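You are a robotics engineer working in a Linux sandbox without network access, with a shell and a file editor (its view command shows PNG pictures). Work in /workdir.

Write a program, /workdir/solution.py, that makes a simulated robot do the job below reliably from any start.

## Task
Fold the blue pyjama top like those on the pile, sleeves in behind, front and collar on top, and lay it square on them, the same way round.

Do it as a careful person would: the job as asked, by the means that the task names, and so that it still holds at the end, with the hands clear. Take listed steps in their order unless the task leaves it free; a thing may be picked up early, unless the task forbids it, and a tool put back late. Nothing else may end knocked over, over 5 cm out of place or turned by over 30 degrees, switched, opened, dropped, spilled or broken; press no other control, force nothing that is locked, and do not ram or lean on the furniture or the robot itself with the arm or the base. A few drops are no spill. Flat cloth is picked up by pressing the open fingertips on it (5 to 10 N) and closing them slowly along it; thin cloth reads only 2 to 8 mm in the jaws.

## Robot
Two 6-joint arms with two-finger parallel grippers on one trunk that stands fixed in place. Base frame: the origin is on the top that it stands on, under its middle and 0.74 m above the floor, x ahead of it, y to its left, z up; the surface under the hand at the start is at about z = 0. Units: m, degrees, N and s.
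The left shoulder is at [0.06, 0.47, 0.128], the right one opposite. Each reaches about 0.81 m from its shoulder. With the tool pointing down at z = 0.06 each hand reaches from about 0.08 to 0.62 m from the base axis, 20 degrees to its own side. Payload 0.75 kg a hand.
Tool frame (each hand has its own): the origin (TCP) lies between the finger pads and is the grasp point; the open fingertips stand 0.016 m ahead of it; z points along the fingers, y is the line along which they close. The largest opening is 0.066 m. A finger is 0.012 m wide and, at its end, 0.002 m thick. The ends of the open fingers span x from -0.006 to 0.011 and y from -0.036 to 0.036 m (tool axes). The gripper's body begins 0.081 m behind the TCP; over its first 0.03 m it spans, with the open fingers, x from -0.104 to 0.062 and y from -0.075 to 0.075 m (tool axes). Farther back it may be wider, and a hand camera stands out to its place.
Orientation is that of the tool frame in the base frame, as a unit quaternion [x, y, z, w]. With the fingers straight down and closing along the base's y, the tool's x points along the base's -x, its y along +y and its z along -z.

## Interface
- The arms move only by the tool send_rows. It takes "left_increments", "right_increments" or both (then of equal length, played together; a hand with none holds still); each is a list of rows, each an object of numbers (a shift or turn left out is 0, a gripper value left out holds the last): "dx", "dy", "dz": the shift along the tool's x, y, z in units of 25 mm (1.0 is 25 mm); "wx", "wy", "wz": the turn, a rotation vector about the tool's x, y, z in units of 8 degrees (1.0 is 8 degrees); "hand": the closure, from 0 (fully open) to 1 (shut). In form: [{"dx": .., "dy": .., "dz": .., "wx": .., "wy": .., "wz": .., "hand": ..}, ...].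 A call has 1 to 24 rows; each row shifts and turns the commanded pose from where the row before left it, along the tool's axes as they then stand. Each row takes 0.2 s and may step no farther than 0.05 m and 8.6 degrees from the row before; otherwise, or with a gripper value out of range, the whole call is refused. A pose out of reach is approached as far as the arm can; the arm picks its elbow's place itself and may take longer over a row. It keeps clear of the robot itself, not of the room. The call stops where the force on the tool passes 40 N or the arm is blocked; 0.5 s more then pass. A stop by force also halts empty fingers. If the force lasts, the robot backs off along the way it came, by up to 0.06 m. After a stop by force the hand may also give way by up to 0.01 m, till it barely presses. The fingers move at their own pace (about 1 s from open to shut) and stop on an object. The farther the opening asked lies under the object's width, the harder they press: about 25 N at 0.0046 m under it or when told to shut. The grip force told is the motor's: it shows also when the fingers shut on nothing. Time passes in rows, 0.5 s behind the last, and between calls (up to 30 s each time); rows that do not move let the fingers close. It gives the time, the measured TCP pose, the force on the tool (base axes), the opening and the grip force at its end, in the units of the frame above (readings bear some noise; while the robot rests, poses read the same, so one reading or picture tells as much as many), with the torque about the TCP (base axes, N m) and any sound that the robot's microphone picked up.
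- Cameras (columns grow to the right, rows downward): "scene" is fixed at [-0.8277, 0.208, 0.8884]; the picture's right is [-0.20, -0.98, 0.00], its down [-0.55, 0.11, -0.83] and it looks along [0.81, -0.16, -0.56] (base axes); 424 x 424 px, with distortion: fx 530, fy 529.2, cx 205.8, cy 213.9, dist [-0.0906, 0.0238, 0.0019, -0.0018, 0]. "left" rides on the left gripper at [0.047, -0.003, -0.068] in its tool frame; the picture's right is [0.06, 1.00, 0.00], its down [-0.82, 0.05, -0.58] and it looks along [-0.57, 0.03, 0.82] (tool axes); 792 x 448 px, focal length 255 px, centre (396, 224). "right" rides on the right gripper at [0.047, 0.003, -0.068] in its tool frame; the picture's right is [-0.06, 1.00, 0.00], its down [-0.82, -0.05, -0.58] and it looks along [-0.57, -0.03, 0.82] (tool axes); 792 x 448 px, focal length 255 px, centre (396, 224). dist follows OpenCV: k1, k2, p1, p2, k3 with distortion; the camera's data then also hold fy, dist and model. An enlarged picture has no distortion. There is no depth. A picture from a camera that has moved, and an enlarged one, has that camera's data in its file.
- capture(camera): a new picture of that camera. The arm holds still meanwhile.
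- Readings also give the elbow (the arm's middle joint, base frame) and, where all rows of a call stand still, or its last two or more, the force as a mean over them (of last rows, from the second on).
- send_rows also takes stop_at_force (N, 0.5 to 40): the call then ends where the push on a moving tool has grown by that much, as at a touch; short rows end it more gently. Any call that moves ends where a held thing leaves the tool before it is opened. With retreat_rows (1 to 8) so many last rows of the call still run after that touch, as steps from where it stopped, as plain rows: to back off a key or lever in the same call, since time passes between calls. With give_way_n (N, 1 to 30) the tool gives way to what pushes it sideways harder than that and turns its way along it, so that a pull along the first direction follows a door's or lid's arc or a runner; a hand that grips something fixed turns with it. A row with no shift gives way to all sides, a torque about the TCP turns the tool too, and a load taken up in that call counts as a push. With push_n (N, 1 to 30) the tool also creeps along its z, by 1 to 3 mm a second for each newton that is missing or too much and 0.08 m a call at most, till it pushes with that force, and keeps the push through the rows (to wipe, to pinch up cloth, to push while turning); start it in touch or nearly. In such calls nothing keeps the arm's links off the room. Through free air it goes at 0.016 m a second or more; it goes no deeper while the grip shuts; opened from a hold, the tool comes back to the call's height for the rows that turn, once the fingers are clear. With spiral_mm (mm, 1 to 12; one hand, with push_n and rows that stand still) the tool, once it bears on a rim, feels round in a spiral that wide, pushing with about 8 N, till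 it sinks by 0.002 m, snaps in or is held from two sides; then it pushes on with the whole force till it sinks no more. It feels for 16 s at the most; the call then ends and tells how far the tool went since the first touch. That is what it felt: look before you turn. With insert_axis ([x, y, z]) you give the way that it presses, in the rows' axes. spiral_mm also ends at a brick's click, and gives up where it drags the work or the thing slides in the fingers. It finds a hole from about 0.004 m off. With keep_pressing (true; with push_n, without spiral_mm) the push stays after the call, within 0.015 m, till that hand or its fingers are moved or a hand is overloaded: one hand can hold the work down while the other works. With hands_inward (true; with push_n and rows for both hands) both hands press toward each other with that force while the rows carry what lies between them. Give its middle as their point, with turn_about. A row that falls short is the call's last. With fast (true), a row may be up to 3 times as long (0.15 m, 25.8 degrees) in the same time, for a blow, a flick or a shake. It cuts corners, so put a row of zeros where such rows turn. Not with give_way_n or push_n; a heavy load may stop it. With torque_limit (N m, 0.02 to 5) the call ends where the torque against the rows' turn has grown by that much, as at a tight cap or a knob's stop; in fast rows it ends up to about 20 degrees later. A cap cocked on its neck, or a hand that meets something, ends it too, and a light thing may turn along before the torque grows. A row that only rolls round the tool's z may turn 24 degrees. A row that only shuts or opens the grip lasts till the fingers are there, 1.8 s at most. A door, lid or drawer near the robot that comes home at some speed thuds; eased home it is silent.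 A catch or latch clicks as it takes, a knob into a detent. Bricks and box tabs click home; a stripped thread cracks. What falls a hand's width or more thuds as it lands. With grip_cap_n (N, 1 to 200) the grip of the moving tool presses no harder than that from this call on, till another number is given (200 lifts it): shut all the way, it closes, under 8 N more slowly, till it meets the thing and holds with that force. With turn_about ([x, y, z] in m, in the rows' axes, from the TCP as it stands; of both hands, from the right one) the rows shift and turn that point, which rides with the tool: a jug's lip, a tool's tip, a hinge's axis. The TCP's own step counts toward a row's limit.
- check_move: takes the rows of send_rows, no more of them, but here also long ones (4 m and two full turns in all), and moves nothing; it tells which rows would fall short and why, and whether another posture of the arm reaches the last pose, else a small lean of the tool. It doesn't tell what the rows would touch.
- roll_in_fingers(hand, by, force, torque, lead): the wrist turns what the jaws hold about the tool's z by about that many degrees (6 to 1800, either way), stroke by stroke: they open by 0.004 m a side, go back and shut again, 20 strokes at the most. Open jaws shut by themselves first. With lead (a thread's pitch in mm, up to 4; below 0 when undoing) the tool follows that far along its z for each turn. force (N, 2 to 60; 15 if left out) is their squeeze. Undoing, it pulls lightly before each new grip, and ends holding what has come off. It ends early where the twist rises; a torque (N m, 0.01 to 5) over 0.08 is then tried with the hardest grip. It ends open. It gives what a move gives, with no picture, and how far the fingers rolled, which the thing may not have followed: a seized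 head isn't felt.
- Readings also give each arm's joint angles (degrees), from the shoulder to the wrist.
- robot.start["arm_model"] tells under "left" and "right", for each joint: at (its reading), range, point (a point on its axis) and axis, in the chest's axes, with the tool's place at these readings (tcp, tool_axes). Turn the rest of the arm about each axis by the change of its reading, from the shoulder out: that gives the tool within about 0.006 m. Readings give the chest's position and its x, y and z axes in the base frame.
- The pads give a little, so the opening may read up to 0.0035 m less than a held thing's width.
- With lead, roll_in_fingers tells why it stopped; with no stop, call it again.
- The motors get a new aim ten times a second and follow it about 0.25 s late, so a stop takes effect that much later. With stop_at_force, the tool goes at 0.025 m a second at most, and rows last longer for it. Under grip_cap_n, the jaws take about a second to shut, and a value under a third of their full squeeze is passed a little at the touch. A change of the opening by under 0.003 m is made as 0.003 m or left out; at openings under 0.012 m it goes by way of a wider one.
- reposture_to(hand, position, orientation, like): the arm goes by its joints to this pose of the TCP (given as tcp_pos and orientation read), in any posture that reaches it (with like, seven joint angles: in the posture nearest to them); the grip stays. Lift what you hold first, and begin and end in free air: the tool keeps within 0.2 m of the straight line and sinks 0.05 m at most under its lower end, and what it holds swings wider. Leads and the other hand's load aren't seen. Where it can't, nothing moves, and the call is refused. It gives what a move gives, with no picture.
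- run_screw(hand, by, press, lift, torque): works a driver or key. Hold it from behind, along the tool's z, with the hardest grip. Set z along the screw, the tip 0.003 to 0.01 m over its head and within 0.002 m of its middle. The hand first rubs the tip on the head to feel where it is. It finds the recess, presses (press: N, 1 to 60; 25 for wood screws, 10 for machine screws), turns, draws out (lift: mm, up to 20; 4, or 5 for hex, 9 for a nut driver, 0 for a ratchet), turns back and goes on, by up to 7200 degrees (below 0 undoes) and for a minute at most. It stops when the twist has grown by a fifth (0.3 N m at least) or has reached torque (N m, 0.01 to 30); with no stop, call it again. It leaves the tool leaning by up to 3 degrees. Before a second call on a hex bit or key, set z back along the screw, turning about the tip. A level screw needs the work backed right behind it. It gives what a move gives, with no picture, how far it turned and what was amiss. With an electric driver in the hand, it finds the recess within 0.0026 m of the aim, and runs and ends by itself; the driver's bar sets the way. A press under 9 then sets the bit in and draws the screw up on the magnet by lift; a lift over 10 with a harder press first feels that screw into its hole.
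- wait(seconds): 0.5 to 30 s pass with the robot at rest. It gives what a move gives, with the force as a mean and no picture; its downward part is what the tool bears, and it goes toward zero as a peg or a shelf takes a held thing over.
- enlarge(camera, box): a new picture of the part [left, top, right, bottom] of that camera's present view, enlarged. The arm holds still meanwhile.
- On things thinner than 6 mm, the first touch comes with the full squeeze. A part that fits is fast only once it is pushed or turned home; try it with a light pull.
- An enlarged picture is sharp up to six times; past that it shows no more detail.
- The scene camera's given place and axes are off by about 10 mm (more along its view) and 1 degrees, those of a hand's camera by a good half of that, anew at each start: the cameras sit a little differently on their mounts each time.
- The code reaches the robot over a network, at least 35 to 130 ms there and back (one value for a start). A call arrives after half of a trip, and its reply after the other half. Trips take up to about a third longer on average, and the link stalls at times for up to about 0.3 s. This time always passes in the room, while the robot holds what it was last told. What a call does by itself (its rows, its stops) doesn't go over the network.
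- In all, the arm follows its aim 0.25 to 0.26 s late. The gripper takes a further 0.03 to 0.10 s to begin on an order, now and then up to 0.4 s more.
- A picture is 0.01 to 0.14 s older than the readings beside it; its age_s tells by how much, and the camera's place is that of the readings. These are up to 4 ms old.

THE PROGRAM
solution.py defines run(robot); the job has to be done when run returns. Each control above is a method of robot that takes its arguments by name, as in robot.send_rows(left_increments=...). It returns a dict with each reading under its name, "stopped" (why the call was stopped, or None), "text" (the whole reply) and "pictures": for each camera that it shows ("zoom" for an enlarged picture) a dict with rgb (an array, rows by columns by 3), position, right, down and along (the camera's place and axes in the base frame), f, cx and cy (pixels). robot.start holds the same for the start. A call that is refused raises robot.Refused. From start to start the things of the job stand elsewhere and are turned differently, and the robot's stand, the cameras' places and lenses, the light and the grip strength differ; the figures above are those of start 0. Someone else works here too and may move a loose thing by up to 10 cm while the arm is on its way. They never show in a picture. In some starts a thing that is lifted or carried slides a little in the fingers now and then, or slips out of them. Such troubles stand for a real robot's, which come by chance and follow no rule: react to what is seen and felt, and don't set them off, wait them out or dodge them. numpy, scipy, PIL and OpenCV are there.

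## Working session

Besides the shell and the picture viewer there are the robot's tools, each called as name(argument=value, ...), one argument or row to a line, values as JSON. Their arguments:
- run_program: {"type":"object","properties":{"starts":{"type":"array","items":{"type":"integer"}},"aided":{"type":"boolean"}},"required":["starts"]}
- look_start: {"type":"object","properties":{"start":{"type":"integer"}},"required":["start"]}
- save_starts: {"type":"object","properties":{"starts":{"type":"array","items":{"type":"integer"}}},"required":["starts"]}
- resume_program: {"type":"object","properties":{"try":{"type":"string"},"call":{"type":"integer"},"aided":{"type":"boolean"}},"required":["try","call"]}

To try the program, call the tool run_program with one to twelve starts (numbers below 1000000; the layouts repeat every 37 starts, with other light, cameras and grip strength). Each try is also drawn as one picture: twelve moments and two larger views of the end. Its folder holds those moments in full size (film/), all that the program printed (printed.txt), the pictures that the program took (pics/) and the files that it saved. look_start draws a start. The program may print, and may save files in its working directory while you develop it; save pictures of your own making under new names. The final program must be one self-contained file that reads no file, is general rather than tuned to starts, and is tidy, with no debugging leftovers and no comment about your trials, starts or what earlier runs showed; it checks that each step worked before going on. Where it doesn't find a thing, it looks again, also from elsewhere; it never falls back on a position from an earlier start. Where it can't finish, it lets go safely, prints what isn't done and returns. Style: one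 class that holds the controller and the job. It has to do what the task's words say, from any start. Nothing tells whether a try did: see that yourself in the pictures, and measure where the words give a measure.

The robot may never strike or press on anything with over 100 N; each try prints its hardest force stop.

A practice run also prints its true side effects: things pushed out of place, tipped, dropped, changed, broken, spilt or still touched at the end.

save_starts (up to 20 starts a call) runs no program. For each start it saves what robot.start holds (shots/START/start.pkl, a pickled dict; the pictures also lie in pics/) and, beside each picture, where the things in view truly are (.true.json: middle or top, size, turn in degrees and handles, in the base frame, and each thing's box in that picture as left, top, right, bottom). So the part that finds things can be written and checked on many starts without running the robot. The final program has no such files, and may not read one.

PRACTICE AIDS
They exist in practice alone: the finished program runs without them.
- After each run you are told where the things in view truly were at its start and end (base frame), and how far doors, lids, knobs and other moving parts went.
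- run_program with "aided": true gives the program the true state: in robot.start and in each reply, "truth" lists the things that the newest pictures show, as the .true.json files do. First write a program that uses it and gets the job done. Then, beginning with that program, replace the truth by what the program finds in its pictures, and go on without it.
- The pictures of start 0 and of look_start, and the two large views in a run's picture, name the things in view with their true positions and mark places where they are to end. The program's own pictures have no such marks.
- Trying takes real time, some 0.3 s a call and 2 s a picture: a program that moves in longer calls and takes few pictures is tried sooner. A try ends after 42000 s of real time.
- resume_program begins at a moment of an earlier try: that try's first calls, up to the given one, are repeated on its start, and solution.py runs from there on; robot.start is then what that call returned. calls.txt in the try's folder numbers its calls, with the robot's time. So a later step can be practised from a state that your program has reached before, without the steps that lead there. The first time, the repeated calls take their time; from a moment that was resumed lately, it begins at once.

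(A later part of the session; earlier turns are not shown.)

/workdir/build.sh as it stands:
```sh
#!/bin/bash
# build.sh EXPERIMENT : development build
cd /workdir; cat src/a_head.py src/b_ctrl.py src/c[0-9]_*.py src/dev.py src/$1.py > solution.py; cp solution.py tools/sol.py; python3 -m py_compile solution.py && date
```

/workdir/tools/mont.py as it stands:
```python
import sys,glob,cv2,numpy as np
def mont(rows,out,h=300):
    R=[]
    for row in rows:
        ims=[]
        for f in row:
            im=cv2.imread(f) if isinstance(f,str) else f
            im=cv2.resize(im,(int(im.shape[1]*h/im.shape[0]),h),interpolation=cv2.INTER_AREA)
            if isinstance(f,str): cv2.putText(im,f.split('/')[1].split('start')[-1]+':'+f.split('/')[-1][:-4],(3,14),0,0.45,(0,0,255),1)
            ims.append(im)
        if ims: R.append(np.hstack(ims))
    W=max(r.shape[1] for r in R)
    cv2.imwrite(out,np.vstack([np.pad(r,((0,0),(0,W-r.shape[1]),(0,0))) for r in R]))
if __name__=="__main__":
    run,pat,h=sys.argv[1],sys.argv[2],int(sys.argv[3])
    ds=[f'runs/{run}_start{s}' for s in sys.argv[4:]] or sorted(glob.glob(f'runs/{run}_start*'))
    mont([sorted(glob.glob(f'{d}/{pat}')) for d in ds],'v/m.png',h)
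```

```bash
cd /workdir && cat src/c1_push.py src/dev.py src/e11.py && cat tools/t11.py
```

```text
    # -------------------------------------------------------- sliding the pile

    def locate_pile(self, hand):
        """See where the pile now stands by its outline, from more than one side if need be."""
        for attempt, viewer in enumerate((hand, hand, OTHER[hand])):
            place = at(self.pile, PILE_TOP)
            q = self.poses_that_show(viewer, place, 0.13 if attempt == 0 else 0.16)
            if not len(q):
                continue
            p, axes = forward(viewer, q)
            slant = np.linalg.norm((p + axes @ self.seat[viewer][0] - place)[:, :2], axis=1) / p[:, 2]
            effort = np.abs(q - inverse(viewer, *self.aim(viewer))).max(1)
            best = np.argmin(slant + effort / 400)
            self.settle_at({viewer: (p[best], axes[best]), OTHER[viewer]: self.aside(OTHER[viewer])})
            rgb, shown = self.from_above(self.look(viewer), 0.045 if self.cloth.any() else 0.07)
            inside = pink_mask(np.moveaxis(rgb, -1, 0)) | green_mask(rgb) | (blue_mask(rgb) & ~self.cloth.any())
            found = fit_square(solid(inside & shown), shown & ~grown(self.cloth, 5), self.pile)
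            if found is not None:
                self.pile = found
                return
        raise GiveUp("the pile is not in sight")

    def push_styles(self, tips):
        """For fingertip poses (x, y, heading), a bit for each of the PUSH_STYLES in which a hand can stand there."""
        corner, size, shape = np.array([-0.12, -0.7, 0.0]), np.array([0.02, 0.02, 15.0]), (33, 71, 24)
        if self.push_table is None:
            grid = np.moveaxis(np.indices(shape), 0, -1) * size + corner
            self.push_table = np.zeros(shape, np.uint8)
            for bit, (hand, style) in enumerate(PUSH_STYLES):
                fit = [reaches(hand, *pushing_pose(grid, style, z), 0.018) for z in (PUSH_LEVEL, 0.11)]
                self.push_table[fit[0] & fit[1]] |= 1 << bit
            self.push_table[[0, -1]] = self.push_table[:, [0, -1]] = 0
        x, y, turn = np.moveaxis(np.rint((tips - corner) / size).astype(int), -1, 0)
        return self.push_table[x.clip(0, shape[0] - 1), y.clip(0, shape[1] - 1), turn % shape[2]]

    def pile_room(self):
        """A function that tells how much room piles have from everything else and from the table's edge."""
        taken = self.cloth | (np.linalg.norm(MAP, axis=2) < POST_FOOT[0]) | (np.abs(MAP[..., 0] - 0.24) > 0.31)
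        for hand in SIDES:
            taken |= np.linalg.norm(MAP - SHOULDER[hand][:2], axis=2) < ARM_BASE[0] - 0.01
        distance = CELL * (ndimage.distance_transform_edt(~taken) - ndimage.distance_transform_edt(taken))
        rim = np.array([(a, b) for a in np.linspace(-1, 1, 5) for b in np.linspace(-1, 1, 5) if 1 in (abs(a), abs(b))])

        def room(piles):
            points = piles[..., None, :2] + HALF * rim @ rot(2, -piles[..., 2])[..., :2, :2]
            return np.minimum(on_map(distance, points).min(-1), self.edge - 0.07 - piles[..., 0])
        return room

    def plan_push(self, goal):
        """The first of the fewest pushes that take the pile to the goal: its side, curve, length and styles."""
        room = self.pile_room()
        margin = min(0.022, room(self.pile) - 0.003, room(goal) - 0.003)
        off_cloth = ~grown(self.cloth, 22)
        side, curve, length = np.meshgrid(np.arange(4), PUSH_CURVES, np.arange(0, 0.25, 0.015), indexing="ij")
        piles, firsts, seen, best = self.pile[None], None, set(), (pose_miss(self.pile, goal) - 0.01, None)
        for depth in range(7):
            ends, tips = pushed(piles[:, None, None, None], side, curve, length)
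            tips[..., 0, :2] -= 0.035 * direction(tips[..., 0, 2])
            styles = self.push_styles(tips) * on_map(off_cloth, tips) * (room(ends) > margin)
            styles = np.bitwise_and.accumulate(styles, axis=-1) * (length > 0)
            found = np.nonzero(styles)
            ends = ends[found]
            if not len(ends):
                break
            if firsts is None:
                firsts = np.c_[side[found[1:]], curve[found[1:]], length[found[1:]], styles[found]]
            else:
                firsts = firsts[found[0]]
            miss = pose_miss(ends, goal) + 0.004 * depth
            if miss.min() < best[0]:
                best = (miss.min(), firsts[miss.argmin()])
            if best[0] < 0.016 + 0.004 * depth:
                break
            order = np.argsort(miss)
            cells = np.rint(at(ends[order], wrap(ends[order, 2] - goal[2])) / [0.02, 0.02, 8]) @ [1e6, 1e3, 1]
            fresh = [index for index in np.sort(np.unique(cells, return_index=True)[1]) if cells[index] not in seen]
            seen.update(cells[fresh[:600]])
            piles, firsts = ends[order[fresh[:600]]], firsts[order[fresh[:600]]]
        return best[1]

    def push(self, side, curve, length, styles):
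        """Slide the pile along an arc with the tips of the open fingers. Gives the hand that did it."""
        ends, tips = pushed(self.pile, side, curve, np.linspace(0, length, 2 + int(length / 0.02)))
        before, after = (at(tip - back * direction(tip[2]), tip[2]) for tip, back in ((tips[0], 0.035), (tips[-1], 0.02)))
        way = np.vstack([before, before, tips, after, after])
        levels = np.r_[0.11, np.full(len(way) - 2, PUSH_LEVEL), 0.11]
        offers = []
        for bit, (hand, style) in enumerate(PUSH_STYLES):
            if int(styles) >> bit & 1:
                p, axes = pushing_pose(way, style, levels)
                reach = np.linalg.norm(p - SHOULDER[hand], axis=1).max()
                offers.append((10 * (~reaches(hand, p, axes, 0.008)).sum() + reach + 0.08 * (bit // 2), hand, p, axes))
        _, hand, p, axes = min(offers, key=lambda offer: offer[0])
        poses = [{hand: self.nearest(hand, *pose)} for pose in zip(p, axes)]
        self.travel({**poses[0], OTHER[hand]: self.aside(OTHER[hand])}, 0.0)
        self.move(poses[1], step=0.03)
        self.move(*poses[2:-1], step=0.02)
        self.move(poses[-1])
        self.pile = ends[-1]
        return hand

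    def slide_pile(self, goal, near_enough):
        """Push the pile to a pose, looking at it after every push. Tells whether it got there."""
        for _ in range(12):
            plan = self.plan_push(goal) if pose_miss(self.pile, goal) > near_enough else None
            if plan is None:
                break
            self.locate_pile(self.push(*plan))
        return pose_miss(self.pile, goal) < 1.6 * near_enough


import time, pickle, traceback
np.set_printoptions(precision=3, suppress=True, linewidth=220)
_print = print
LOG = None
def print(*a, **k):
    global LOG
    if __name__ == "sol":
        return _print(*a, **k)
    LOG = LOG or open("log.txt", "w")
    _print(*a, **k, file=LOG); LOG.flush()
KNOWN = ("t:", "left_", "right_", "chest", "left joints", "right joints")
class Spy:
    def __init__(s, robot):
        s.r = robot; s.start = robot.start; s.Refused = robot.Refused; s.n = 0; s.T = {}; s.t0 = time.time(); s.t = 0; s.note(robot.start)
    def note(s, out):
        for t in out.get("truth") or []: s.T[t["name"].replace("folded ", "").split()[0]] = t
    def __getattr__(s, name):
        def call(**kw):
            out = getattr(s.r, name)(**kw); s.n += 1
            s.t = out.get("t", s.t); s.note(out)
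            extra = [l for l in out["text"].split("\n") if not l.startswith(KNOWN) and l != "taken" and not l.startswith("stops so far")]
            if extra and name not in ("check_move", "enlarge"): print(f"   #{s.n} {name} {[k for k in kw if 'incr' not in k]}:", " | ".join(extra)[:400])
            return out
        return call
class DevFolder(Folder):
    tag = "top"
    def __init__(s, robot):
        super().__init__(Spy(robot))
    def blue(s): return s.robot.T.get("blue")
    def true_pile(s, name="pink"):
        t = s.robot.T.get(name); return np.r_[t["centre"][:2], t["yaw"]] if t else np.zeros(3)
    def show(s, tag):
        print(f"[{tag}] #{s.robot.n} t={s.robot.t} wall={time.time()-s.robot.t0:.0f}", *[f"| {h[0]} {s.pose(h)[0]} e{((s.pose(h)[0]-s.aim(h)[0])*1000).round()} F{s.state[h+'_force']} g{s.gap(h)*1000:.1f}" for h in SIDES])
    def tell(s):
        b = s.blue()
        if b: print("      truth", b["own_corners"], b["neck"], b["top_z"], b["corners"])
    def scene(s, tag, c=(0.3, 0, 0.1), rad=0.45):
        p = s.robot.start["pictures"]["scene"]
        v = np.array(c) - p["position"]; z = v @ p["along"]
        u, w = p["cx"] + p["f"] * (v @ p["right"]) / z, p["cy"] + p["f"] * (v @ p["down"]) / z; r = min(p["f"] * rad / z, 212)
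        u, w = np.clip([u, w], r, 424 - r)
        im = s.robot.enlarge(camera="scene", box=[int(b) for b in (u - r, w - r, u + r, w + r)])["pictures"]["zoom"]["rgb"]
        s.save(tag, im); s.show(tag); s.tell()
    def number(s):
        import os
        return int(os.getcwd().split("start")[-1]) if "start" in os.getcwd() else s.fake_number
    def draw(s, tag, mosaic, marks=(), mask=None):
        im = np.ascontiguousarray(np.clip(mosaic * 220, 0, 255).astype(np.uint8))
        cv2.imwrite(f"m{s.robot.n:03d}_{tag}.png", np.clip(mosaic * 180, 0, 255).astype(np.uint8)[..., ::-1])
        if mask is not None: cv2.drawContours(im, cv2.findContours(mask.astype("u1"), 0, 1)[0], -1, (255, 140, 0), 1)
        b = s.blue(); pt = lambda p: tuple(int(round(c)) for c in to_cell(np.array(p)))
        for k, p in enumerate(b["own_corners"] + [b["neck"]] if b else []): cv2.circle(im, pt(p), 2, (255, 0, 0) if k < 2 else (255, 255, 0), -1)
        for p in marks: cv2.circle(im, pt(p), 3, (0, 255, 0), 1)
        im[::50, ::50] = 0
        s.save(tag, im.transpose(1, 0, 2)[::-1, ::-1][30:390, 50:650])
    def survey(s, centre):
        m = super().survey(np.array(centre[:2], float)); s.draw(s.tag, m, mask=s.cloth); s.show(s.tag); s.tell(); s.keep(); s.mosaic = m; return m
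    def calibrate(s):
        m = super().calibrate(); s.show("cal"); print("misses", m.round(2), "pile", s.pile, "true", s.true_pile()); return m
    def push(s, *plan):
        h = super().push(*plan); print("push", np.array(plan), h, "expect", s.pile); return h
    def locate_pile(s, hand):
        super().locate_pile(hand); print(f"   t={s.robot.t} seen", s.pile, "pink", s.true_pile(), "green", s.true_pile("green"))
    def play(s, paths, grip=None, **options):
        P = {h: [np.array(a) for a in zip(s.aim(h), *paths.get(h, []))] for h in SIDES}
        sep = separation(P["left"], P["right"]).min(); cl = min(clearance(h, *P[h]).min() for h in paths)
        if not (sep > 0.008 and cl > 0.002): print(f"   !! #{s.robot.n + 1} separation {sep:.3f} clearance {cl:.3f}")
        return super().play(paths, grip, **options)
    def keep(s):
        pickle.dump(dict(errors=s.errors, pile=s.pile, seat=s.seat, white=s.white, brightest={h: (s.brightest[h] * 100).clip(0, 255).astype("u1") for h in SIDES}), open("cal.pkl", "wb"))
    def save(s, tag, im):
        cv2.imwrite(f"s{s.robot.n:03d}_{tag}.jpg", np.ascontiguousarray(im[..., ::-1]))
def run(robot):
    f = DevFolder(robot)
    try:
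        experiment(f)
    except Exception:
        print(traceback.format_exc()); _print(traceback.format_exc()[-300:])
def experiment(f):
    f.calibrate(); f.side = 1 if f.pile[1] > 0 else -1; home = f.pile.copy()
    f.tag = "heap"; m = f.survey([0.3, -0.08 * f.side]); f.edge = far_edge(m); print("edge", f.edge)
    stand = np.array([min(0.26, f.edge - 0.12), 0.205 * f.side, 90 + 90 * f.side])
    while f.pile_room()(stand) < 0.025: stand[1] += 0.02 * f.side
    f.locate_pile(SIDES[f.side < 0])
    print("stand", stand); print("OUT", f.slide_pile(stand, 0.022), pose_miss(f.true_pile(), stand)); f.show("out")
    print("BACK", f.slide_pile(home, 0.022), pose_miss(f.true_pile(), home)); f.show("back")
import sys,os,time; sys.path.insert(0,'/workdir/tools')
from fake import *; from tr import truth
import cv2
os.makedirs('/tmp/w',exist_ok=True); os.chdir('/tmp/w')
table=None; rnd=np.random.default_rng(1)
for k in [int(a) for a in sys.argv[1:]] or range(37):
    r=Fake(k); f=sol.DevFolder(r); L=[]; sol.print=lambda *a,**k:L.append(' '.join(map(str,a))); f.fake_number=k; f.push_table=table; T=truth(k)
    f.pile=np.r_[T['pink']['centre'][:2],T['pink']['yaw']]; f.side=1 if f.pile[1]>0 else -1; home=f.pile.copy()
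    f.edge=min(.56,max(.37,f.pile[0]+.17)) if f.side>0 else .56
    m=np.zeros(sol.MAP_SHAPE,'u1'); cv2.fillConvexPoly(m,cv2.convexHull(sol.to_cell(np.array(T['blue']['corners']+T['blue']['own_corners'])).astype('i4')),1); f.cloth=sol.grown(m,8)
    f.travel({h:f.home(h) for h in sol.SIDES})
    def loc(h): f.pile=f.pile+rnd.normal(0,1,3)*[.007,.007,3]
    f.locate_pile=loc
    stand=np.array([min(0.26,f.edge-0.12),0.205*f.side,90+90*f.side]); t0=time.time()
    if f.pile_room()(stand)<0.025: f.cloth=np.roll(f.cloth,-f.side*100,0); blocked=True
    else: blocked=False
    try:
        a=f.slide_pile(stand,.022); n1=sum('push' in l for l in L); f.cloth[:]=False; b=f.slide_pile(home,.022); n2=sum('push' in l for l in L)-n1
        print(k,'blocked'*blocked,a,n1,b,n2,'t',round(r.st['t']),'cpu',round(time.time()-t0),[l for l in L if '!!' in l][:2],sorted(r.warn)[:1])
    except sol.GiveUp as e: print(k,repr(e),L[-2:])
    table=f.push_table
```

```bash
cd /workdir && sed -i 's/at(tip - back \* direction(tip\[2\]), tip\[2\]) for tip, back in ((tips\[0\], 0.035), (tips\[-1\], 0.02)))/at(tip[:2] - back * direction(tip[2]), tip[2])\n                         for tip, back in ((tips[0], 0.035), (tips[-1], 0.02)))/' src/c1_push.py && grep -n -A1 "before, after" src/c1_push.py && ./build.sh e11 && cat tools/fake.py && time python3 tools/t11.py
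```

```text
85:        before, after = (at(tip[:2] - back * direction(tip[2]), tip[2])
86-                         for tip, back in ((tips[0], 0.035), (tips[-1], 0.02)))
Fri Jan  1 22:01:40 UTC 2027
"""Kinematics-only stand-in, to catch reach errors and typos before a real try."""
import sys, pickle, json, glob, os, importlib, numpy as np
sys.path.insert(0, '/workdir/tools')
import sol
from scipy.spatial.transform import Rotation
class Fake:
    class Refused(Exception): pass
    def __init__(s, k):
        s.start = pickle.load(open(f'/workdir/shots/{k}/start.pkl', 'rb')); T = {}
        for f in glob.glob(f'/workdir/shots/{k}/pics/*.true.json'):
            for t in json.load(open(f))['things']: T[t['name']] = t
        s.start['truth'] = list(T.values()); s.st = dict(s.start); s.st['text'] = ''; s.st['stopped'] = None; s.st['t'] = 0
        s.p = {h: (np.array(s.st[h + '_tcp_pos']), Rotation.from_quat(s.st[h + '_orientation']).as_matrix()) for h in sol.SIDES}; s.warn = set()
    def send_rows(s, fast=False, **kw):
        n = max(len(kw.get(h + '_increments', [])) for h in sol.SIDES); assert 0 < n <= 24
        for i in range(n):
            for h in sol.SIDES:
                if h + '_increments' not in kw: continue
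                r = kw[h + '_increments'][i]; p, R = s.p[h]
                d = np.array([r['dx'], r['dy'], r['dz']]) * .025; w = np.array([r['wx'], r['wy'], r['wz']]) * 8
                assert np.linalg.norm(d) <= .05 * (3 if fast else 1) and np.linalg.norm(w) <= 8.6 * (3 if fast else 1), (h, d, w)
                s.p[h] = (p + R @ d, R @ Rotation.from_rotvec(w, degrees=True).as_matrix())
                q = sol.inverse(h, *s.p[h])
                if np.isnan(q).any() or (q < sol.JOINT_MIN - 8).any() or (q > sol.JOINT_MAX + 5).any(): s.warn.add(f'{h} limit t={s.st["t"]:.0f} {s.p[h][0].round(2)} {None if q is None else q.round()}')
                if 'hand' in r: s.st[h + '_finger_gap'] = max(0.004, .066 * (1 - r['hand']))
        s.st['t'] += .2 * n + .6
        for h in sol.SIDES:
            s.st[h + '_tcp_pos'] = s.p[h][0]; s.st[h + '_orientation'] = Rotation.from_matrix(s.p[h][1]).as_quat()
        return dict(s.st)
    def wait(s, seconds): s.st['t'] += seconds; return dict(s.st)
    def capture(s, camera): return dict(s.st, pictures=s.start['pictures'])
    def enlarge(s, camera, box): return dict(s.st, pictures=dict(zoom=s.start['pictures'][camera]))
0  True 4 True 4 t 71 cpu 7 [] []
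1  True 3 True 4 t 64 cpu 1 [] []
2  True 6 True 4 t 90 cpu 2 [] []
3  True 5 True 4 t 77 cpu 2 [] []
4  True 3 True 3 t 54 cpu 1 [] []
5  True 5 True 3 t 68 cpu 1 [] []
6  True 2 True 4 t 49 cpu 1 [] []
7  True 4 True 8 t 100 cpu 2 [] []
8  True 6 True 3 t 73 cpu 1 [] []
9  True 5 True 4 t 74 cpu 1 [] []
10 blocked True 2 True 4 t 56 cpu 1 [] []
11 blocked True 4 True 3 t 64 cpu 2 [] []
12  True 3 True 3 t 58 cpu 1 [] []
13 blocked True 5 True 4 t 76 cpu 2 [] []
14  True 3 True 4 t 62 cpu 2 [] []
15  True 3 True 2 t 39 cpu 1 [] []
16  True 10 True 4 t 117 cpu 2 [] []
17  True 4 True 3 t 58 cpu 1 [] []
18  True 4 True 4 t 73 cpu 2 [] []
19  True 3 True 4 t 61 cpu 1 [] []
20  True 3 True 8 t 95 cpu 2 [] []
21 blocked True 9 True 4 t 107 cpu 2 [] []
22  True 5 True 3 t 60 cpu 1 [] []
23  True 3 True 4 t 60 cpu 1 [] []
24  True 4 True 3 t 63 cpu 2 [] []
25 blocked True 8 True 4 t 98 cpu 2 [] []
26  True 5 True 3 t 65 cpu 1 [] []
27  True 5 True 4 t 80 cpu 2 [] []
28  True 4 True 2 t 50 cpu 1 [] []
29  True 6 True 3 t 77 cpu 2 [] []
30 blocked True 4 True 3 t 68 cpu 1 [] []
31  True 7 True 5 t 102 cpu 2 [] []
32  True 5 True 3 t 63 cpu 2 [] []
33  True 4 True 8 t 103 cpu 2 [] []
34  True 5 True 3 t 70 cpu 2 [] []
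35  True 2 True 2 t 36 cpu 0 [] []
36  True 4 True 2 t 56 cpu 1 [] []
real	1m2.578s
user	0m57.923s
sys	0m4.812s
```

```bash
cd /workdir && ls old/src_run013 && cat old/src_run013/e8.py && cat old/src_run013/c*.py | head -300; cat tools/pk.py tools/tr.py
```

```text
a_head.py
b_ctrl.py
dev.py
e10.py
e4.py
e5.py
e6.py
e7.py
e8.py
e9.py
PLAN = {11: dict(al=(0.03, 0.01), turn=0, zig=1), 13: dict(al=(0.06, 0.03), turn=90, zig=1), 7: dict(al=None, turn=90, zig=1), 32: dict(al=(0.025, 0.0), turn=90, zig=0),
        30: dict(al=(0.04, 0.02), turn=90, zig=1, tilt=0.04), 25: dict(al=(0.04, 0.02), turn=0, zig=1, far=0.05, op=0.03), 15: dict(al=(0.04, 0.02), turn=45, zig=1, op=0.06, F=9),
        3: dict(al=(0.04, 0.02), turn=0, zig=1, tilt=0.04), 16: dict(al=(0.04, 0.02), turn=90, zig=1, op=0.03), 6: dict(al=(0.09, 0.03), turn=90, zig=1, beta=0),
        23: dict(al=(0.04, 0.02), turn=90, zig=2, beta=45), 19: dict(al=None, turn=0, zig=0)}
def experiment(f):
    V = PLAN[f.number()]
    f.calibrate(); f.show("cal"); print(V, f.pile)
    sg = 1 if f.pile[1] > 0 else -1
    y0 = -sg * 0.045
    f.top("heap", f.blue()["centre"], False)
    T = f.blue(); oc = np.array(T["own_corners"]); cs = dict(zip(SIDES, sorted([oc[0], oc[1]], key=lambda p: -p[1])))
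    ax = unit((cs["left"] - cs["right"])[:2])
    ok = f.pinch({h: f.pinch_pose(h, cs[h][:2] - SIGN[h] * 0.012 * ax, heading(-SIGN[h] * ax), 20) for h in SIDES}); f.show(f"cuffs {ok}")
    def both(x, z, w, lean=30): return {h: f.facing(h, [x, y0 + SIGN[h] * w, z], lean) for h in SIDES}
    def inward(h): return -90 * SIGN[h]
    def cells(m): return MAP[garment(m)]
    W = 0.385
    if sg > 0:
        f.move(f.lifted(SIDES, 0.06), both(0.3, 0.25, 0.16), both(0.33, 0.44, 0.3, 50), both(0.25, 0.38, W, 30), step=0.045)
        f.move(both(0.21, 0.29, W, 5), both(0.32, 0.16, W, 10), both(0.42, 0.09, W - 0.01), both(0.40, 0.09, W - 0.12), step=0.04)
    else:
        f.move(f.lifted(SIDES, 0.06), both(0.3, 0.25, 0.16), both(0.38, 0.44, 0.3, 50), both(0.50, 0.40, W, 40), step=0.045)
        f.move(both(0.49, 0.29, W), both(0.37, 0.16, W), both(0.215, 0.09, W - 0.01, 0), both(0.23, 0.09, W - 0.14, 10), step=0.04)
    f.release(SIDES, 0.066)
    def body(tag):
        P = cells(f.top(tag, (0.32, y0), False)); T = f.blue(); sh = np.array(T["own_corners"])[2:, :2]; sh = sh[np.argsort(-sh[:, 1])]
        mid = sh.mean(0); c = P[np.abs(P[:, 1] - mid[1]) < 0.11]
        rows = [c[np.abs(c[:, 1] - y) < 0.0011][:, 0] for y in np.unique(c[:, 1])]; ys = np.unique(c[:, 1])
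        lo, hi = np.polyfit(ys, [r.min() for r in rows], 1), np.polyfit(ys, [r.max() for r in rows], 1)
        hem, fold = (lo, hi) if sg > 0 else (hi, lo); u = -sg * unit([1, -fold[0]]); o = np.array([np.polyval(fold, mid[1]), mid[1]]); v = np.array([-u[1], u[0]]) * -sg
        Q = np.c_[(P - o) @ u, (P - o) @ v]; L = abs(np.polyval(hem, mid[1]) - o[0]); b = Q[(Q[:, 0] > L - 0.035) & (Q[:, 0] < L - 0.015) & (np.abs(Q[:, 1]) < 0.17)][:, 1]
        print(tag, "origin", o, "u", u, "len", round(L, 3), "neck", round((np.array(T["neck"][:2]) - o) @ u, 3), "shoulders", (sh - o) @ u, (sh - o) @ v, "hem v", b.min(), b.max())
        return o, u, v, L, dict(zip(SIDES, sh)), Q
    o, u, v, L, sh, Q = body("L")
    if V["al"]:
        lift, over = V["al"]; shift = 0.205 - 0.052 - np.mean([(sh[h] - o) @ u for h in SIDES]); shift = shift + (L - 0.205); print("shift", shift)
        spots = {}
        for h in SIDES:
            vv = (sh[h] - o) @ v + SIGN[h] * 0.018; col = Q[np.abs(Q[:, 1] - vv) < 0.004][:, 0]
            spots[h] = o + vv * v + (min(col.max(), (sh[h] - o) @ u) - 0.016) * u
        P = {h: f.pinch_pose(h, spots[h], heading(-SIGN[h] * v), 25, 0.0, (0,)) for h in SIDES}
        ok = f.pinch(P, 0.035); f.show(f"tips {ok}")
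        def al(du, z): return {h: f.nearest(h, at(spots[h] + du * u + SIGN[h] * 0.004 * v, 0.016 + z), P[h][1]) for h in SIDES}
        f.move(al(0.0, lift), al(shift + over, lift), al(shift + over, min(lift, 0.035)), al(shift, 0.012), step=0.025); f.release(SIDES, 0.035)
        o, u, v, L, sh, Q = body("A")
    s = sg * v; top = np.mean([(sh[h] - o) @ u for h in SIDES]) + 0.02
    ends = dict(fold=0.018, collar=min(top - 0.008, L - 0.02))
    near, far = ("right", "left") if sg > 0 else ("left", "right"); role = {near: "collar" if sg > 0 else "fold", far: "fold" if sg > 0 else "collar"}
    ahead = heading(-sg * u)
    R = {near: tool(ahead, 38 if V["turn"] else 30), far: tool(ahead + 180, 8) if V["turn"] else tool(ahead, 0)}
    P = {h: f.touching(o + ends[role[h]] * u + 0.1 * s, R[h]) for h in SIDES}
    ok = f.pinch(P, V.get("op", 0.045), V.get("F", 6.0)); f.show(f"line {ok}")
    turn = sg * V["turn"]; c0 = o + 0.1 * u; c1 = np.array([0.33, 0.0]) if turn else np.array([0.33 if sg > 0 else 0.29, sg * (0.04 + V.get("far", 0.0))])
    def pair(c, ang, ds, du, z, tilt=0.0, beta=0.0):
        M = rot(2, ang); uu, ss = M[:2, :2] @ u, M[:2, :2] @ s; B = Rotation.from_rotvec(np.cross(UP, at(ss, 0)) * beta, degrees=True).as_matrix()
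        k = np.sqrt(1 - (tilt / (ends["collar"] - ends["fold"])) ** 2)
        return {h: f.nearest(h, at(c + ds * ss + (du + (ends[role[h]] - 0.1) * k + (0.003 if role[h] == "collar" else -0.003)) * uu, z + tilt * (0.5 if role[h] == "fold" else -0.5)), B @ M @ R[h]) for h in SIDES}
    tilt = V.get("tilt", 0.0); beta = V.get("beta", 25 if turn else 0); Lt = 0.53
    f.move(pair(c0, 0, 0.1, 0, 0.08), pair(c0, 0, 0.08, 0, 0.22), pair((c0 + c1) / 2, turn / 2, 0.03, 0, 0.4, tilt), pair(c1, turn, -0.03 - V.get('far', 0), 0.02, Lt + 0.025, tilt), step=0.04)
    f.play(f.still(SIDES, 4)); f.scene("hang", at(c1, 0.3), 0.38)
    if V["zig"] == 1: f.move(pair(c1, turn, -0.05 - V.get('far', 0), 0.04, Lt - 0.01, tilt), pair(c1, turn, 0.09, 0.05, Lt - 0.15, tilt), pair(c1, turn, 0.0, 0.02, 0.29, tilt / 2), step=0.025)
    elif V["zig"] == 2: f.move(pair(c1, turn, 0.06, 0.11, Lt, tilt), pair(c1, turn, 0.06, 0.04, Lt - 0.15, tilt), pair(c1, turn, 0.0, 0.02, 0.29, tilt / 2), step=0.025)
    else: f.move(pair(c1, turn, 0.02, 0.03, Lt - 0.03, tilt), pair(c1, turn, 0.03, 0.05, 0.33, tilt), step=0.03)
    f.scene("z1", at(c1, 0.15), 0.25)
    f.move(pair(c1, turn, -0.03, 0.0, 0.265), pair(c1, turn, -0.10, 0.0, 0.19), step=0.025); f.scene("z2", at(c1, 0.1), 0.22)
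    f.move(pair(c1, turn, -0.06, 0.0, 0.15), pair(c1, turn, 0.04, 0, 0.065, 0, beta), pair(c1, turn, 0.085, 0, 0.035, 0, beta), step=0.025); f.scene("z3", at(c1, 0.05), 0.2)
    f.play(f.still(SIDES, 2), 0.55)
    f.move({h: (f.aim(h)[0] - 0.04 * f.aim(h)[1][:, 2], f.aim(h)[1]) for h in SIDES}, pair(c1, turn, 0.11, 0, 0.16))
    f.top("end", c1, False); f.scene("end", at(c1, 0.0), 0.18)
import sys,glob; sys.path.insert(0,'/workdir/tools')
from mont import mont
import cv2
def pick(run,s,tags,crop=(110,410,0,360)):
    out=[]
    for t in tags:
        t,_,k=t.partition('#')
        fs=sorted(glob.glob(f'runs/{run}_start{s}/s*_{t}.jpg'))
        for f in fs[int(k or 0):][:1]:
            im=cv2.imread(f)
            if im.shape[1]==520: im=im[crop[2]:crop[3], crop[0]:crop[1]].copy()
            k=im.shape[0]/360
            cv2.putText(im,f"{s} {t}",(3,int(16*k)),0,0.55*k,(0,0,255),1+int(k>1.5))
            out.append(im)
    return out
if __name__=="__main__":
    run,tags,h,out=sys.argv[1],sys.argv[2].split(','),int(sys.argv[3]),sys.argv[4]
    mont([pick(run,s,tags,(140,380,20,300)) for s in sys.argv[5:]],f'v/{out}.png',h)
import json,glob,numpy as np
def truth(k):
    T={}
    for f in glob.glob(f'/workdir/shots/{k%37}/pics/*.true.json'):
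        for t in json.load(open(f))['things']: T[t['name'].replace('folded ','').split()[0]]=t
    return Tcat: 'old/src_run013/c*.py': No such file or directory
```

run_program(
  starts=[42,70,59,41,39,53,44,57,68,49,63,60],
  aided=true,
)

```text
start 42: the program ran to its end; ended at 164 s after 138 calls; force stops 0; side effects: pyjama pile was pushed out of place; picture: runs/014_start42/film.png
truly, at the start (base frame, m): blue pyjama top middle [0.138, -0.219, 0.028], its own corners (two of the hem, then the upper outer ends) [[0.1, -0.307, 0.004], [0.118, -0.098, 0.002], [0.148, -0.205, 0.001], [0.161, -0.22, 0.001]], the middle of its top edge [0.074, -0.177, 0.002], 16% lying open; folded pink pyjama top middle [0.195, 0.204, 0.039], turned 72.0 degrees
truly, at the end (base frame, m): blue pyjama top middle [0.138, -0.219, 0.028], its own corners (two of the hem, then the upper outer ends) [[0.1, -0.307, 0.004], [0.118, -0.098, 0.002], [0.148, -0.205, 0.001], [0.161, -0.22, 0.001]], the middle of its top edge [0.074, -0.177, 0.002], 16% lying open; folded pink pyjama top middle [0.202, 0.089, 0.039], turned 140.0 degrees; folded green pyjama top middle [0.204, 0.076, 0.013], turned 137.0 degrees
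truly, parts that move: dial turns from 0 (shut) to 355 (open) degrees: 0 at the start, 0 to 0 on the way, 0 at the end
ate_pile
    super().locate_pile(hand); print(f"   t={s.robot.t} seen", s.pile, "pink", s.true_pile(), "green", s.true_pile("green"))
    ~~~~~~~~~~~~~~~~~~~^^^^^^
  File "solution.py", line 798, in locate_pile
    raise GiveUp("the pile is not in sight")
<run_path>.GiveUp: the pile is not in sight

start 70: the program ran to its end; ended at 177 s after 157 calls; force stops 0; side effects: pyjama pile was pushed out of place; picture: runs/014_start70/film.png
truly, at the start (base frame, m): blue pyjama top middle [0.142, -0.128, 0.028], its own corners (two of the hem, then the upper outer ends) [[0.104, -0.216, 0.004], [0.122, -0.007, 0.002], [0.152, -0.114, 0.001], [0.165, -0.129, 0.001]], the middle of its top edge [0.079, -0.086, 0.002], 15% lying open; folded pink pyjama top middle [0.064, 0.244, 0.039], turned 92.0 degrees
truly, at the end (base frame, m): blue pyjama top middle [0.142, -0.128, 0.028], its own corners (two of the hem, then the upper outer ends) [[0.104, -0.216, 0.004], [0.122, -0.007, 0.002], [0.152, -0.114, 0.001], [0.165, -0.129, 0.001]], the middle of its top edge [0.079, -0.086, 0.002], 15% lying open; folded pink pyjama top middle [0.218, 0.121, 0.039], turned 167.0 degrees; folded green pyjama top middle [0.228, 0.116, 0.013], turned 163.0 degrees
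ate_pile
    super().locate_pile(hand); print(f"   t={s.robot.t} seen", s.pile, "pink", s.true_pile(), "green", s.true_pile("green"))
    ~~~~~~~~~~~~~~~~~~~^^^^^^
  File "solution.py", line 798, in locate_pile
    raise GiveUp("the pile is not in sight")
<run_path>.GiveUp: the pile is not in sight

start 59: the program ran to its end; ended at 164 s after 138 calls; force stops 0; side effects: none; picture: runs/014_start59/film.png
truly, at the start (base frame, m): blue pyjama top middle [0.153, -0.102, 0.028], its own corners (two of the hem, then the upper outer ends) [[0.118, -0.191, 0.004], [0.129, 0.018, 0.002], [0.163, -0.088, 0.001], [0.176, -0.102, 0.001]], the middle of its top edge [0.088, -0.062, 0.002], 16% lying open; folded pink pyjama top middle [0.156, 0.224, 0.039], turned 109.0 degrees; folded green pyjama top middle [0.166, 0.205, 0.013], turned 106.0 degrees
truly, at the end (base frame, m): blue pyjama top middle [0.152, -0.101, 0.027], its own corners (two of the hem, then the upper outer ends) [[0.118, -0.191, 0.004], [0.129, 0.018, 0.002], [0.163, -0.088, 0.001], [0.176, -0.102, 0.001]], the middle of its top edge [0.088, -0.062, 0.002], 16% lying open; folded pink pyjama top middle [0.162, 0.232, 0.039], turned 120.0 degrees; folded green pyjama top middle [0.173, 0.216, 0.013], turned 116.0 degrees

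start 41: the program ran to its end; ended at 223 s after 173 calls; force stops 0; side effects: none; picture: runs/014_start41/film.png
truly, at the start (base frame, m): blue pyjama top middle [0.194, -0.155, 0.028], its own corners (two of the hem, then the upper outer ends) [[0.165, -0.246, 0.004], [0.163, -0.036, 0.002], [0.203, -0.14, 0.001], [0.217, -0.154, 0.001]], the middle of its top edge [0.127, -0.119, 0.002], 15% lying open; folded pink pyjama top middle [0.132, 0.214, 0.039], turned 82.0 degrees; folded green pyjama top middle [0.122, 0.203, 0.013], turned 79.0 degrees
truly, at the end (base frame, m): blue pyjama top middle [0.194, -0.155, 0.028], its own corners (two of the hem, then the upper outer ends) [[0.165, -0.246, 0.004], [0.163, -0.036, 0.002], [0.203, -0.14, 0.001], [0.217, -0.154, 0.001]], the middle of its top edge [0.127, -0.119, 0.002], 15% lying open; folded pink pyjama top middle [0.127, 0.216, 0.039], turned 88.0 degrees; folded green pyjama top middle [0.124, 0.204, 0.013], turned 84.0 degrees
truly, parts that move: dial turns from 0 (shut) to 355 (open) degrees: 0 at the start, 0 to 0 on the way, 0 at the end

start 39: the program ran to its end; ended at 213 s after 173 calls; force stops 0; side effects: none; picture: runs/014_start39/film.png
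truly, at the start (base frame, m): blue pyjama top middle [0.185, -0.129, 0.028], its own corners (two of the hem, then the upper outer ends) [[0.204, -0.223, 0.004], [0.101, -0.04, 0.002], [0.187, -0.112, 0.001], [0.205, -0.117, 0.001]], the middle of its top edge [0.109, -0.13, 0.002], 15% lying open; folded pink pyjama top middle [0.228, 0.276, 0.039], turned 74.0 degrees; folded green pyjama top middle [0.215, 0.268, 0.013], turned 71.0 degrees
truly, at the end (base frame, m): blue pyjama top middle [0.185, -0.129, 0.028], its own corners (two of the hem, then the upper outer ends) [[0.204, -0.223, 0.004], [0.101, -0.04, 0.002], [0.187, -0.112, 0.001], [0.205, -0.117, 0.001]], the middle of its top edge [0.109, -0.13, 0.002], 15% lying open; folded pink pyjama top middle [0.23, 0.265, 0.039], turned 75.0 degrees; folded green pyjama top middle [0.225, 0.258, 0.013], turned 74.0 degrees
truly, parts that move: dial turns from 0 (shut) to 355 (open) degrees: 0 at the start, 0 to 0 on the way, 0 at the end

start 53: the program ran to its end; ended at 179 s after 151 calls; force stops 0; side effects: none; picture: runs/014_start53/film.png
truly, at the start (base frame, m): blue pyjama top middle [0.157, 0.157, 0.028], its own corners (two of the hem, then the upper outer ends) [[0.205, 0.239, 0.004], [0.162, 0.034, 0.002], [0.145, 0.144, 0.001], [0.134, 0.16, 0.001]], the middle of its top edge [0.215, 0.107, 0.002], 16% lying open; dial middle [0.548, -0.54, 0.048], turned to 0.0 degrees (shut 0.0, open 355.0); kitchen timer middle [0.548, -0.54, 0.017], turned -105.0 degrees; folded pink pyjama top middle [0.234, -0.289, 0.039], turned -92.0 degrees; folded green pyjama top middle [0.24, -0.276, 0.013], turned -95.0 degrees
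truly, at the end (base frame, m): blue pyjama top middle [0.157, 0.157, 0.028], its own corners (two of the hem, then the upper outer ends) [[0.205, 0.239, 0.004], [0.162, 0.034, 0.002], [0.145, 0.144, 0.001], [0.134, 0.16, 0.001]], the middle of its top edge [0.215, 0.107, 0.002], 16% lying open; folded pink pyjama top middle [0.24, -0.287, 0.039], turned -83.0 degrees; folded green pyjama top middle [0.231, -0.277, 0.013], turned -87.0 degrees
truly, parts that move: dial turns from 0 (shut) to 355 (open) degrees: 0 at the start, 0 to 0 on the way, 0 at the end

start 44: the program ran to its end; ended at 233 s after 193 calls; force stops 0; side effects: none; picture: runs/014_start44/film.png
truly, at the start (base frame, m): blue pyjama top middle [0.28, -0.08, 0.028], its own corners (two of the hem, then the upper outer ends) [[0.293, -0.174, 0.004], [0.201, 0.015, 0.002], [0.283, -0.062, 0.001], [0.301, -0.068, 0.001]], the middle of its top edge [0.204, -0.076, 0.002], 15% lying open; folded pink pyjama top middle [0.305, 0.389, 0.039], turned 118.0 degrees; folded green pyjama top middle [0.313, 0.37, 0.013], turned 115.0 degrees
truly, at the end (base frame, m): blue pyjama top middle [0.28, -0.079, 0.027], its own corners (two of the hem, then the upper outer ends) [[0.293, -0.174, 0.004], [0.201, 0.015, 0.002], [0.283, -0.062, 0.001], [0.301, -0.068, 0.001]], the middle of its top edge [0.204, -0.076, 0.002], 15% lying open; folded pink pyjama top middle [0.305, 0.384, 0.039], turned 123.0 degrees; folded green pyjama top middle [0.314, 0.372, 0.013], turned 119.0 degrees

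start 57: the program ran to its end; ended at 167 s after 144 calls; force stops 0; side effects: none; picture: runs/014_start57/film.png
truly, at the start (base frame, m): blue pyjama top middle [0.28, -0.152, 0.028], its own corners (two of the hem, then the upper outer ends) [[0.251, -0.243, 0.004], [0.248, -0.034, 0.002], [0.289, -0.137, 0.001], [0.303, -0.151, 0.001]], the middle of its top edge [0.213, -0.117, 0.002], 16% lying open; folded pink pyjama top middle [0.334, 0.342, 0.039], turned 113.0 degrees; folded green pyjama top middle [0.344, 0.323, 0.013], turned 110.0 degrees
truly, at the end (base frame, m): blue pyjama top middle [0.28, -0.152, 0.028], its own corners (two of the hem, then the upper outer ends) [[0.251, -0.243, 0.004], [0.248, -0.034, 0.002], [0.289, -0.137, 0.001], [0.303, -0.151, 0.001]], the middle of its top edge [0.213, -0.117, 0.002], 16% lying open; folded pink pyjama top middle [0.33, 0.34, 0.039], turned 118.0 degrees; folded green pyjama top middle [0.337, 0.327, 0.013], turned 117.0 degrees

start 68: the program ran to its end; ended at 211 s after 172 calls; force stops 0; side effects: none; picture: runs/014_start68/film.png
truly, at the start (base frame, m): blue pyjama top middle [0.276, -0.093, 0.028], its own corners (two of the hem, then the upper outer ends) [[0.278, -0.189, 0.004], [0.209, 0.009, 0.002], [0.28, -0.077, 0.001], [0.298, -0.085, 0.001]], the middle of its top edge [0.201, -0.081, 0.002], 16% lying open; folded pink pyjama top middle [0.214, 0.238, 0.039], turned 64.0 degrees; folded green pyjama top middle [0.199, 0.232, 0.013], turned 62.0 degrees
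truly, at the end (base frame, m): blue pyjama top middle [0.274, -0.09, 0.026], its own corners (two of the hem, then the upper outer ends) [[0.278, -0.189, 0.004], [0.209, 0.01, 0.002], [0.28, -0.077, 0.001], [0.298, -0.085, 0.001]], the middle of its top edge [0.201, -0.08, 0.002], 16% lying open; folded pink pyjama top middle [0.212, 0.236, 0.039], turned 72.0 degrees; folded green pyjama top middle [0.203, 0.23, 0.013], turned 70.0 degrees
truly, parts that move: dial turns from 0 (shut) to 355 (open) degrees: 0 at the start, 0 to 0 on the way, 0 at the end

start 49: the program ran to its end; ended at 219 s after 205 calls; force stops 0; side effects: none; picture: runs/014_start49/film.png
truly, at the start (base frame, m): blue pyjama top middle [0.086, 0.14, 0.028], its own corners (two of the hem, then the upper outer ends) [[0.085, 0.236, 0.004], [0.152, 0.037, 0.002], [0.081, 0.124, 0.001], [0.064, 0.132, 0.001]], the middle of its top edge [0.161, 0.127, 0.002], 15% lying open; dial middle [0.448, -0.64, 0.048], turned to 0.0 degrees (shut 0.0, open 355.0); kitchen timer middle [0.448, -0.64, 0.017], turned -105.0 degrees; folded pink pyjama top middle [0.119, -0.229, 0.039], turned -92.0 degrees; folded green pyjama top middle [0.125, -0.216, 0.013], turned -94.0 degrees
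truly, at the end (base frame, m): blue pyjama top middle [0.086, 0.14, 0.028], its own corners (two of the hem, then the upper outer ends) [[0.085, 0.236, 0.004], [0.152, 0.037, 0.002], [0.081, 0.124, 0.001], [0.064, 0.132, 0.001]], the middle of its top edge [0.161, 0.127, 0.002], 15% lying open; folded pink pyjama top middle [0.125, -0.24, 0.039], turned -85.0 degrees; folded green pyjama top middle [0.119, -0.228, 0.013], turned -88.0 degrees
truly, parts that move: dial turns from 0 (shut) to 355 (open) degrees: 0 at the start, 0 to 0 on the way, 0 at the end

start 63: the program ran to its end; ended at 167 s after 138 calls; force stops 0; side effects: none; picture: runs/014_start63/film.png
truly, at the start (base frame, m): blue pyjama top middle [0.186, -0.197, 0.028], its own corners (two of the hem, then the upper outer ends) [[0.188, -0.293, 0.004], [0.119, -0.095, 0.002], [0.191, -0.181, 0.001], [0.208, -0.189, 0.001]], the middle of its top edge [0.111, -0.184, 0.002], 15% lying open; folded pink pyjama top middle [0.305, 0.228, 0.039], turned 85.0 degrees; folded green pyjama top middle [0.295, 0.216, 0.013], turned 82.0 degrees
truly, at the end (base frame, m): blue pyjama top middle [0.186, -0.197, 0.028], its own corners (two of the hem, then the upper outer ends) [[0.188, -0.293, 0.004], [0.119, -0.095, 0.002], [0.191, -0.181, 0.001], [0.208, -0.189, 0.001]], the middle of its top edge [0.111, -0.184, 0.002], 15% lying open; folded pink pyjama top middle [0.304, 0.222, 0.039], turned 83.0 degrees; folded green pyjama top middle [0.299, 0.216, 0.013], turned 84.0 degrees
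truly, parts that move: dial turns from 0 (shut) to 355 (open) degrees: 0 at the start, 0 to 0 on the way, 0 at the end

start 60: the program ran to its end; ended at 164 s after 138 calls; force stops 0; side effects: none; picture: runs/014_start60/film.png
truly, at the start (base frame, m): blue pyjama top middle [0.131, 0.219, 0.028], its own corners (two of the hem, then the upper outer ends) [[0.106, 0.311, 0.004], [0.22, 0.135, 0.002], [0.13, 0.201, 0.001], [0.111, 0.205, 0.001]], the middle of its top edge [0.206, 0.224, 0.002], 16% lying open; dial middle [0.548, -0.54, 0.048], turned to 0.0 degrees (shut 0.0, open 355.0); kitchen timer middle [0.548, -0.54, 0.017], turned -105.0 degrees; folded pink pyjama top middle [0.245, -0.257, 0.039], turned -99.0 degrees; folded green pyjama top middle [0.256, -0.246, 0.013], turned -101.0 degrees
truly, at the end (base frame, m): blue pyjama top middle [0.131, 0.219, 0.028], its own corners (two of the hem, then the upper outer ends) [[0.106, 0.311, 0.004], [0.22, 0.135, 0.002], [0.13, 0.201, 0.001], [0.111, 0.205, 0.001]], the middle of its top edge [0.206, 0.224, 0.002], 16% lying open; folded pink pyjama top middle [0.242, -0.255, 0.039], turned -92.0 degrees; dial middle [0.548, -0.54, 0.048], turned to 0.0 degrees (shut 0.0, open 355.0); folded green pyjama top middle [0.241, -0.249, 0.013], turned -93.0 degrees; kitchen timer middle [0.548, -0.54, 0.017], turned -105.0 degrees
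truly, parts that move: dial turns from 0 (shut) to 355 (open) degrees: 0 at the start, 0 to 0 on the way, 0 at the end
```

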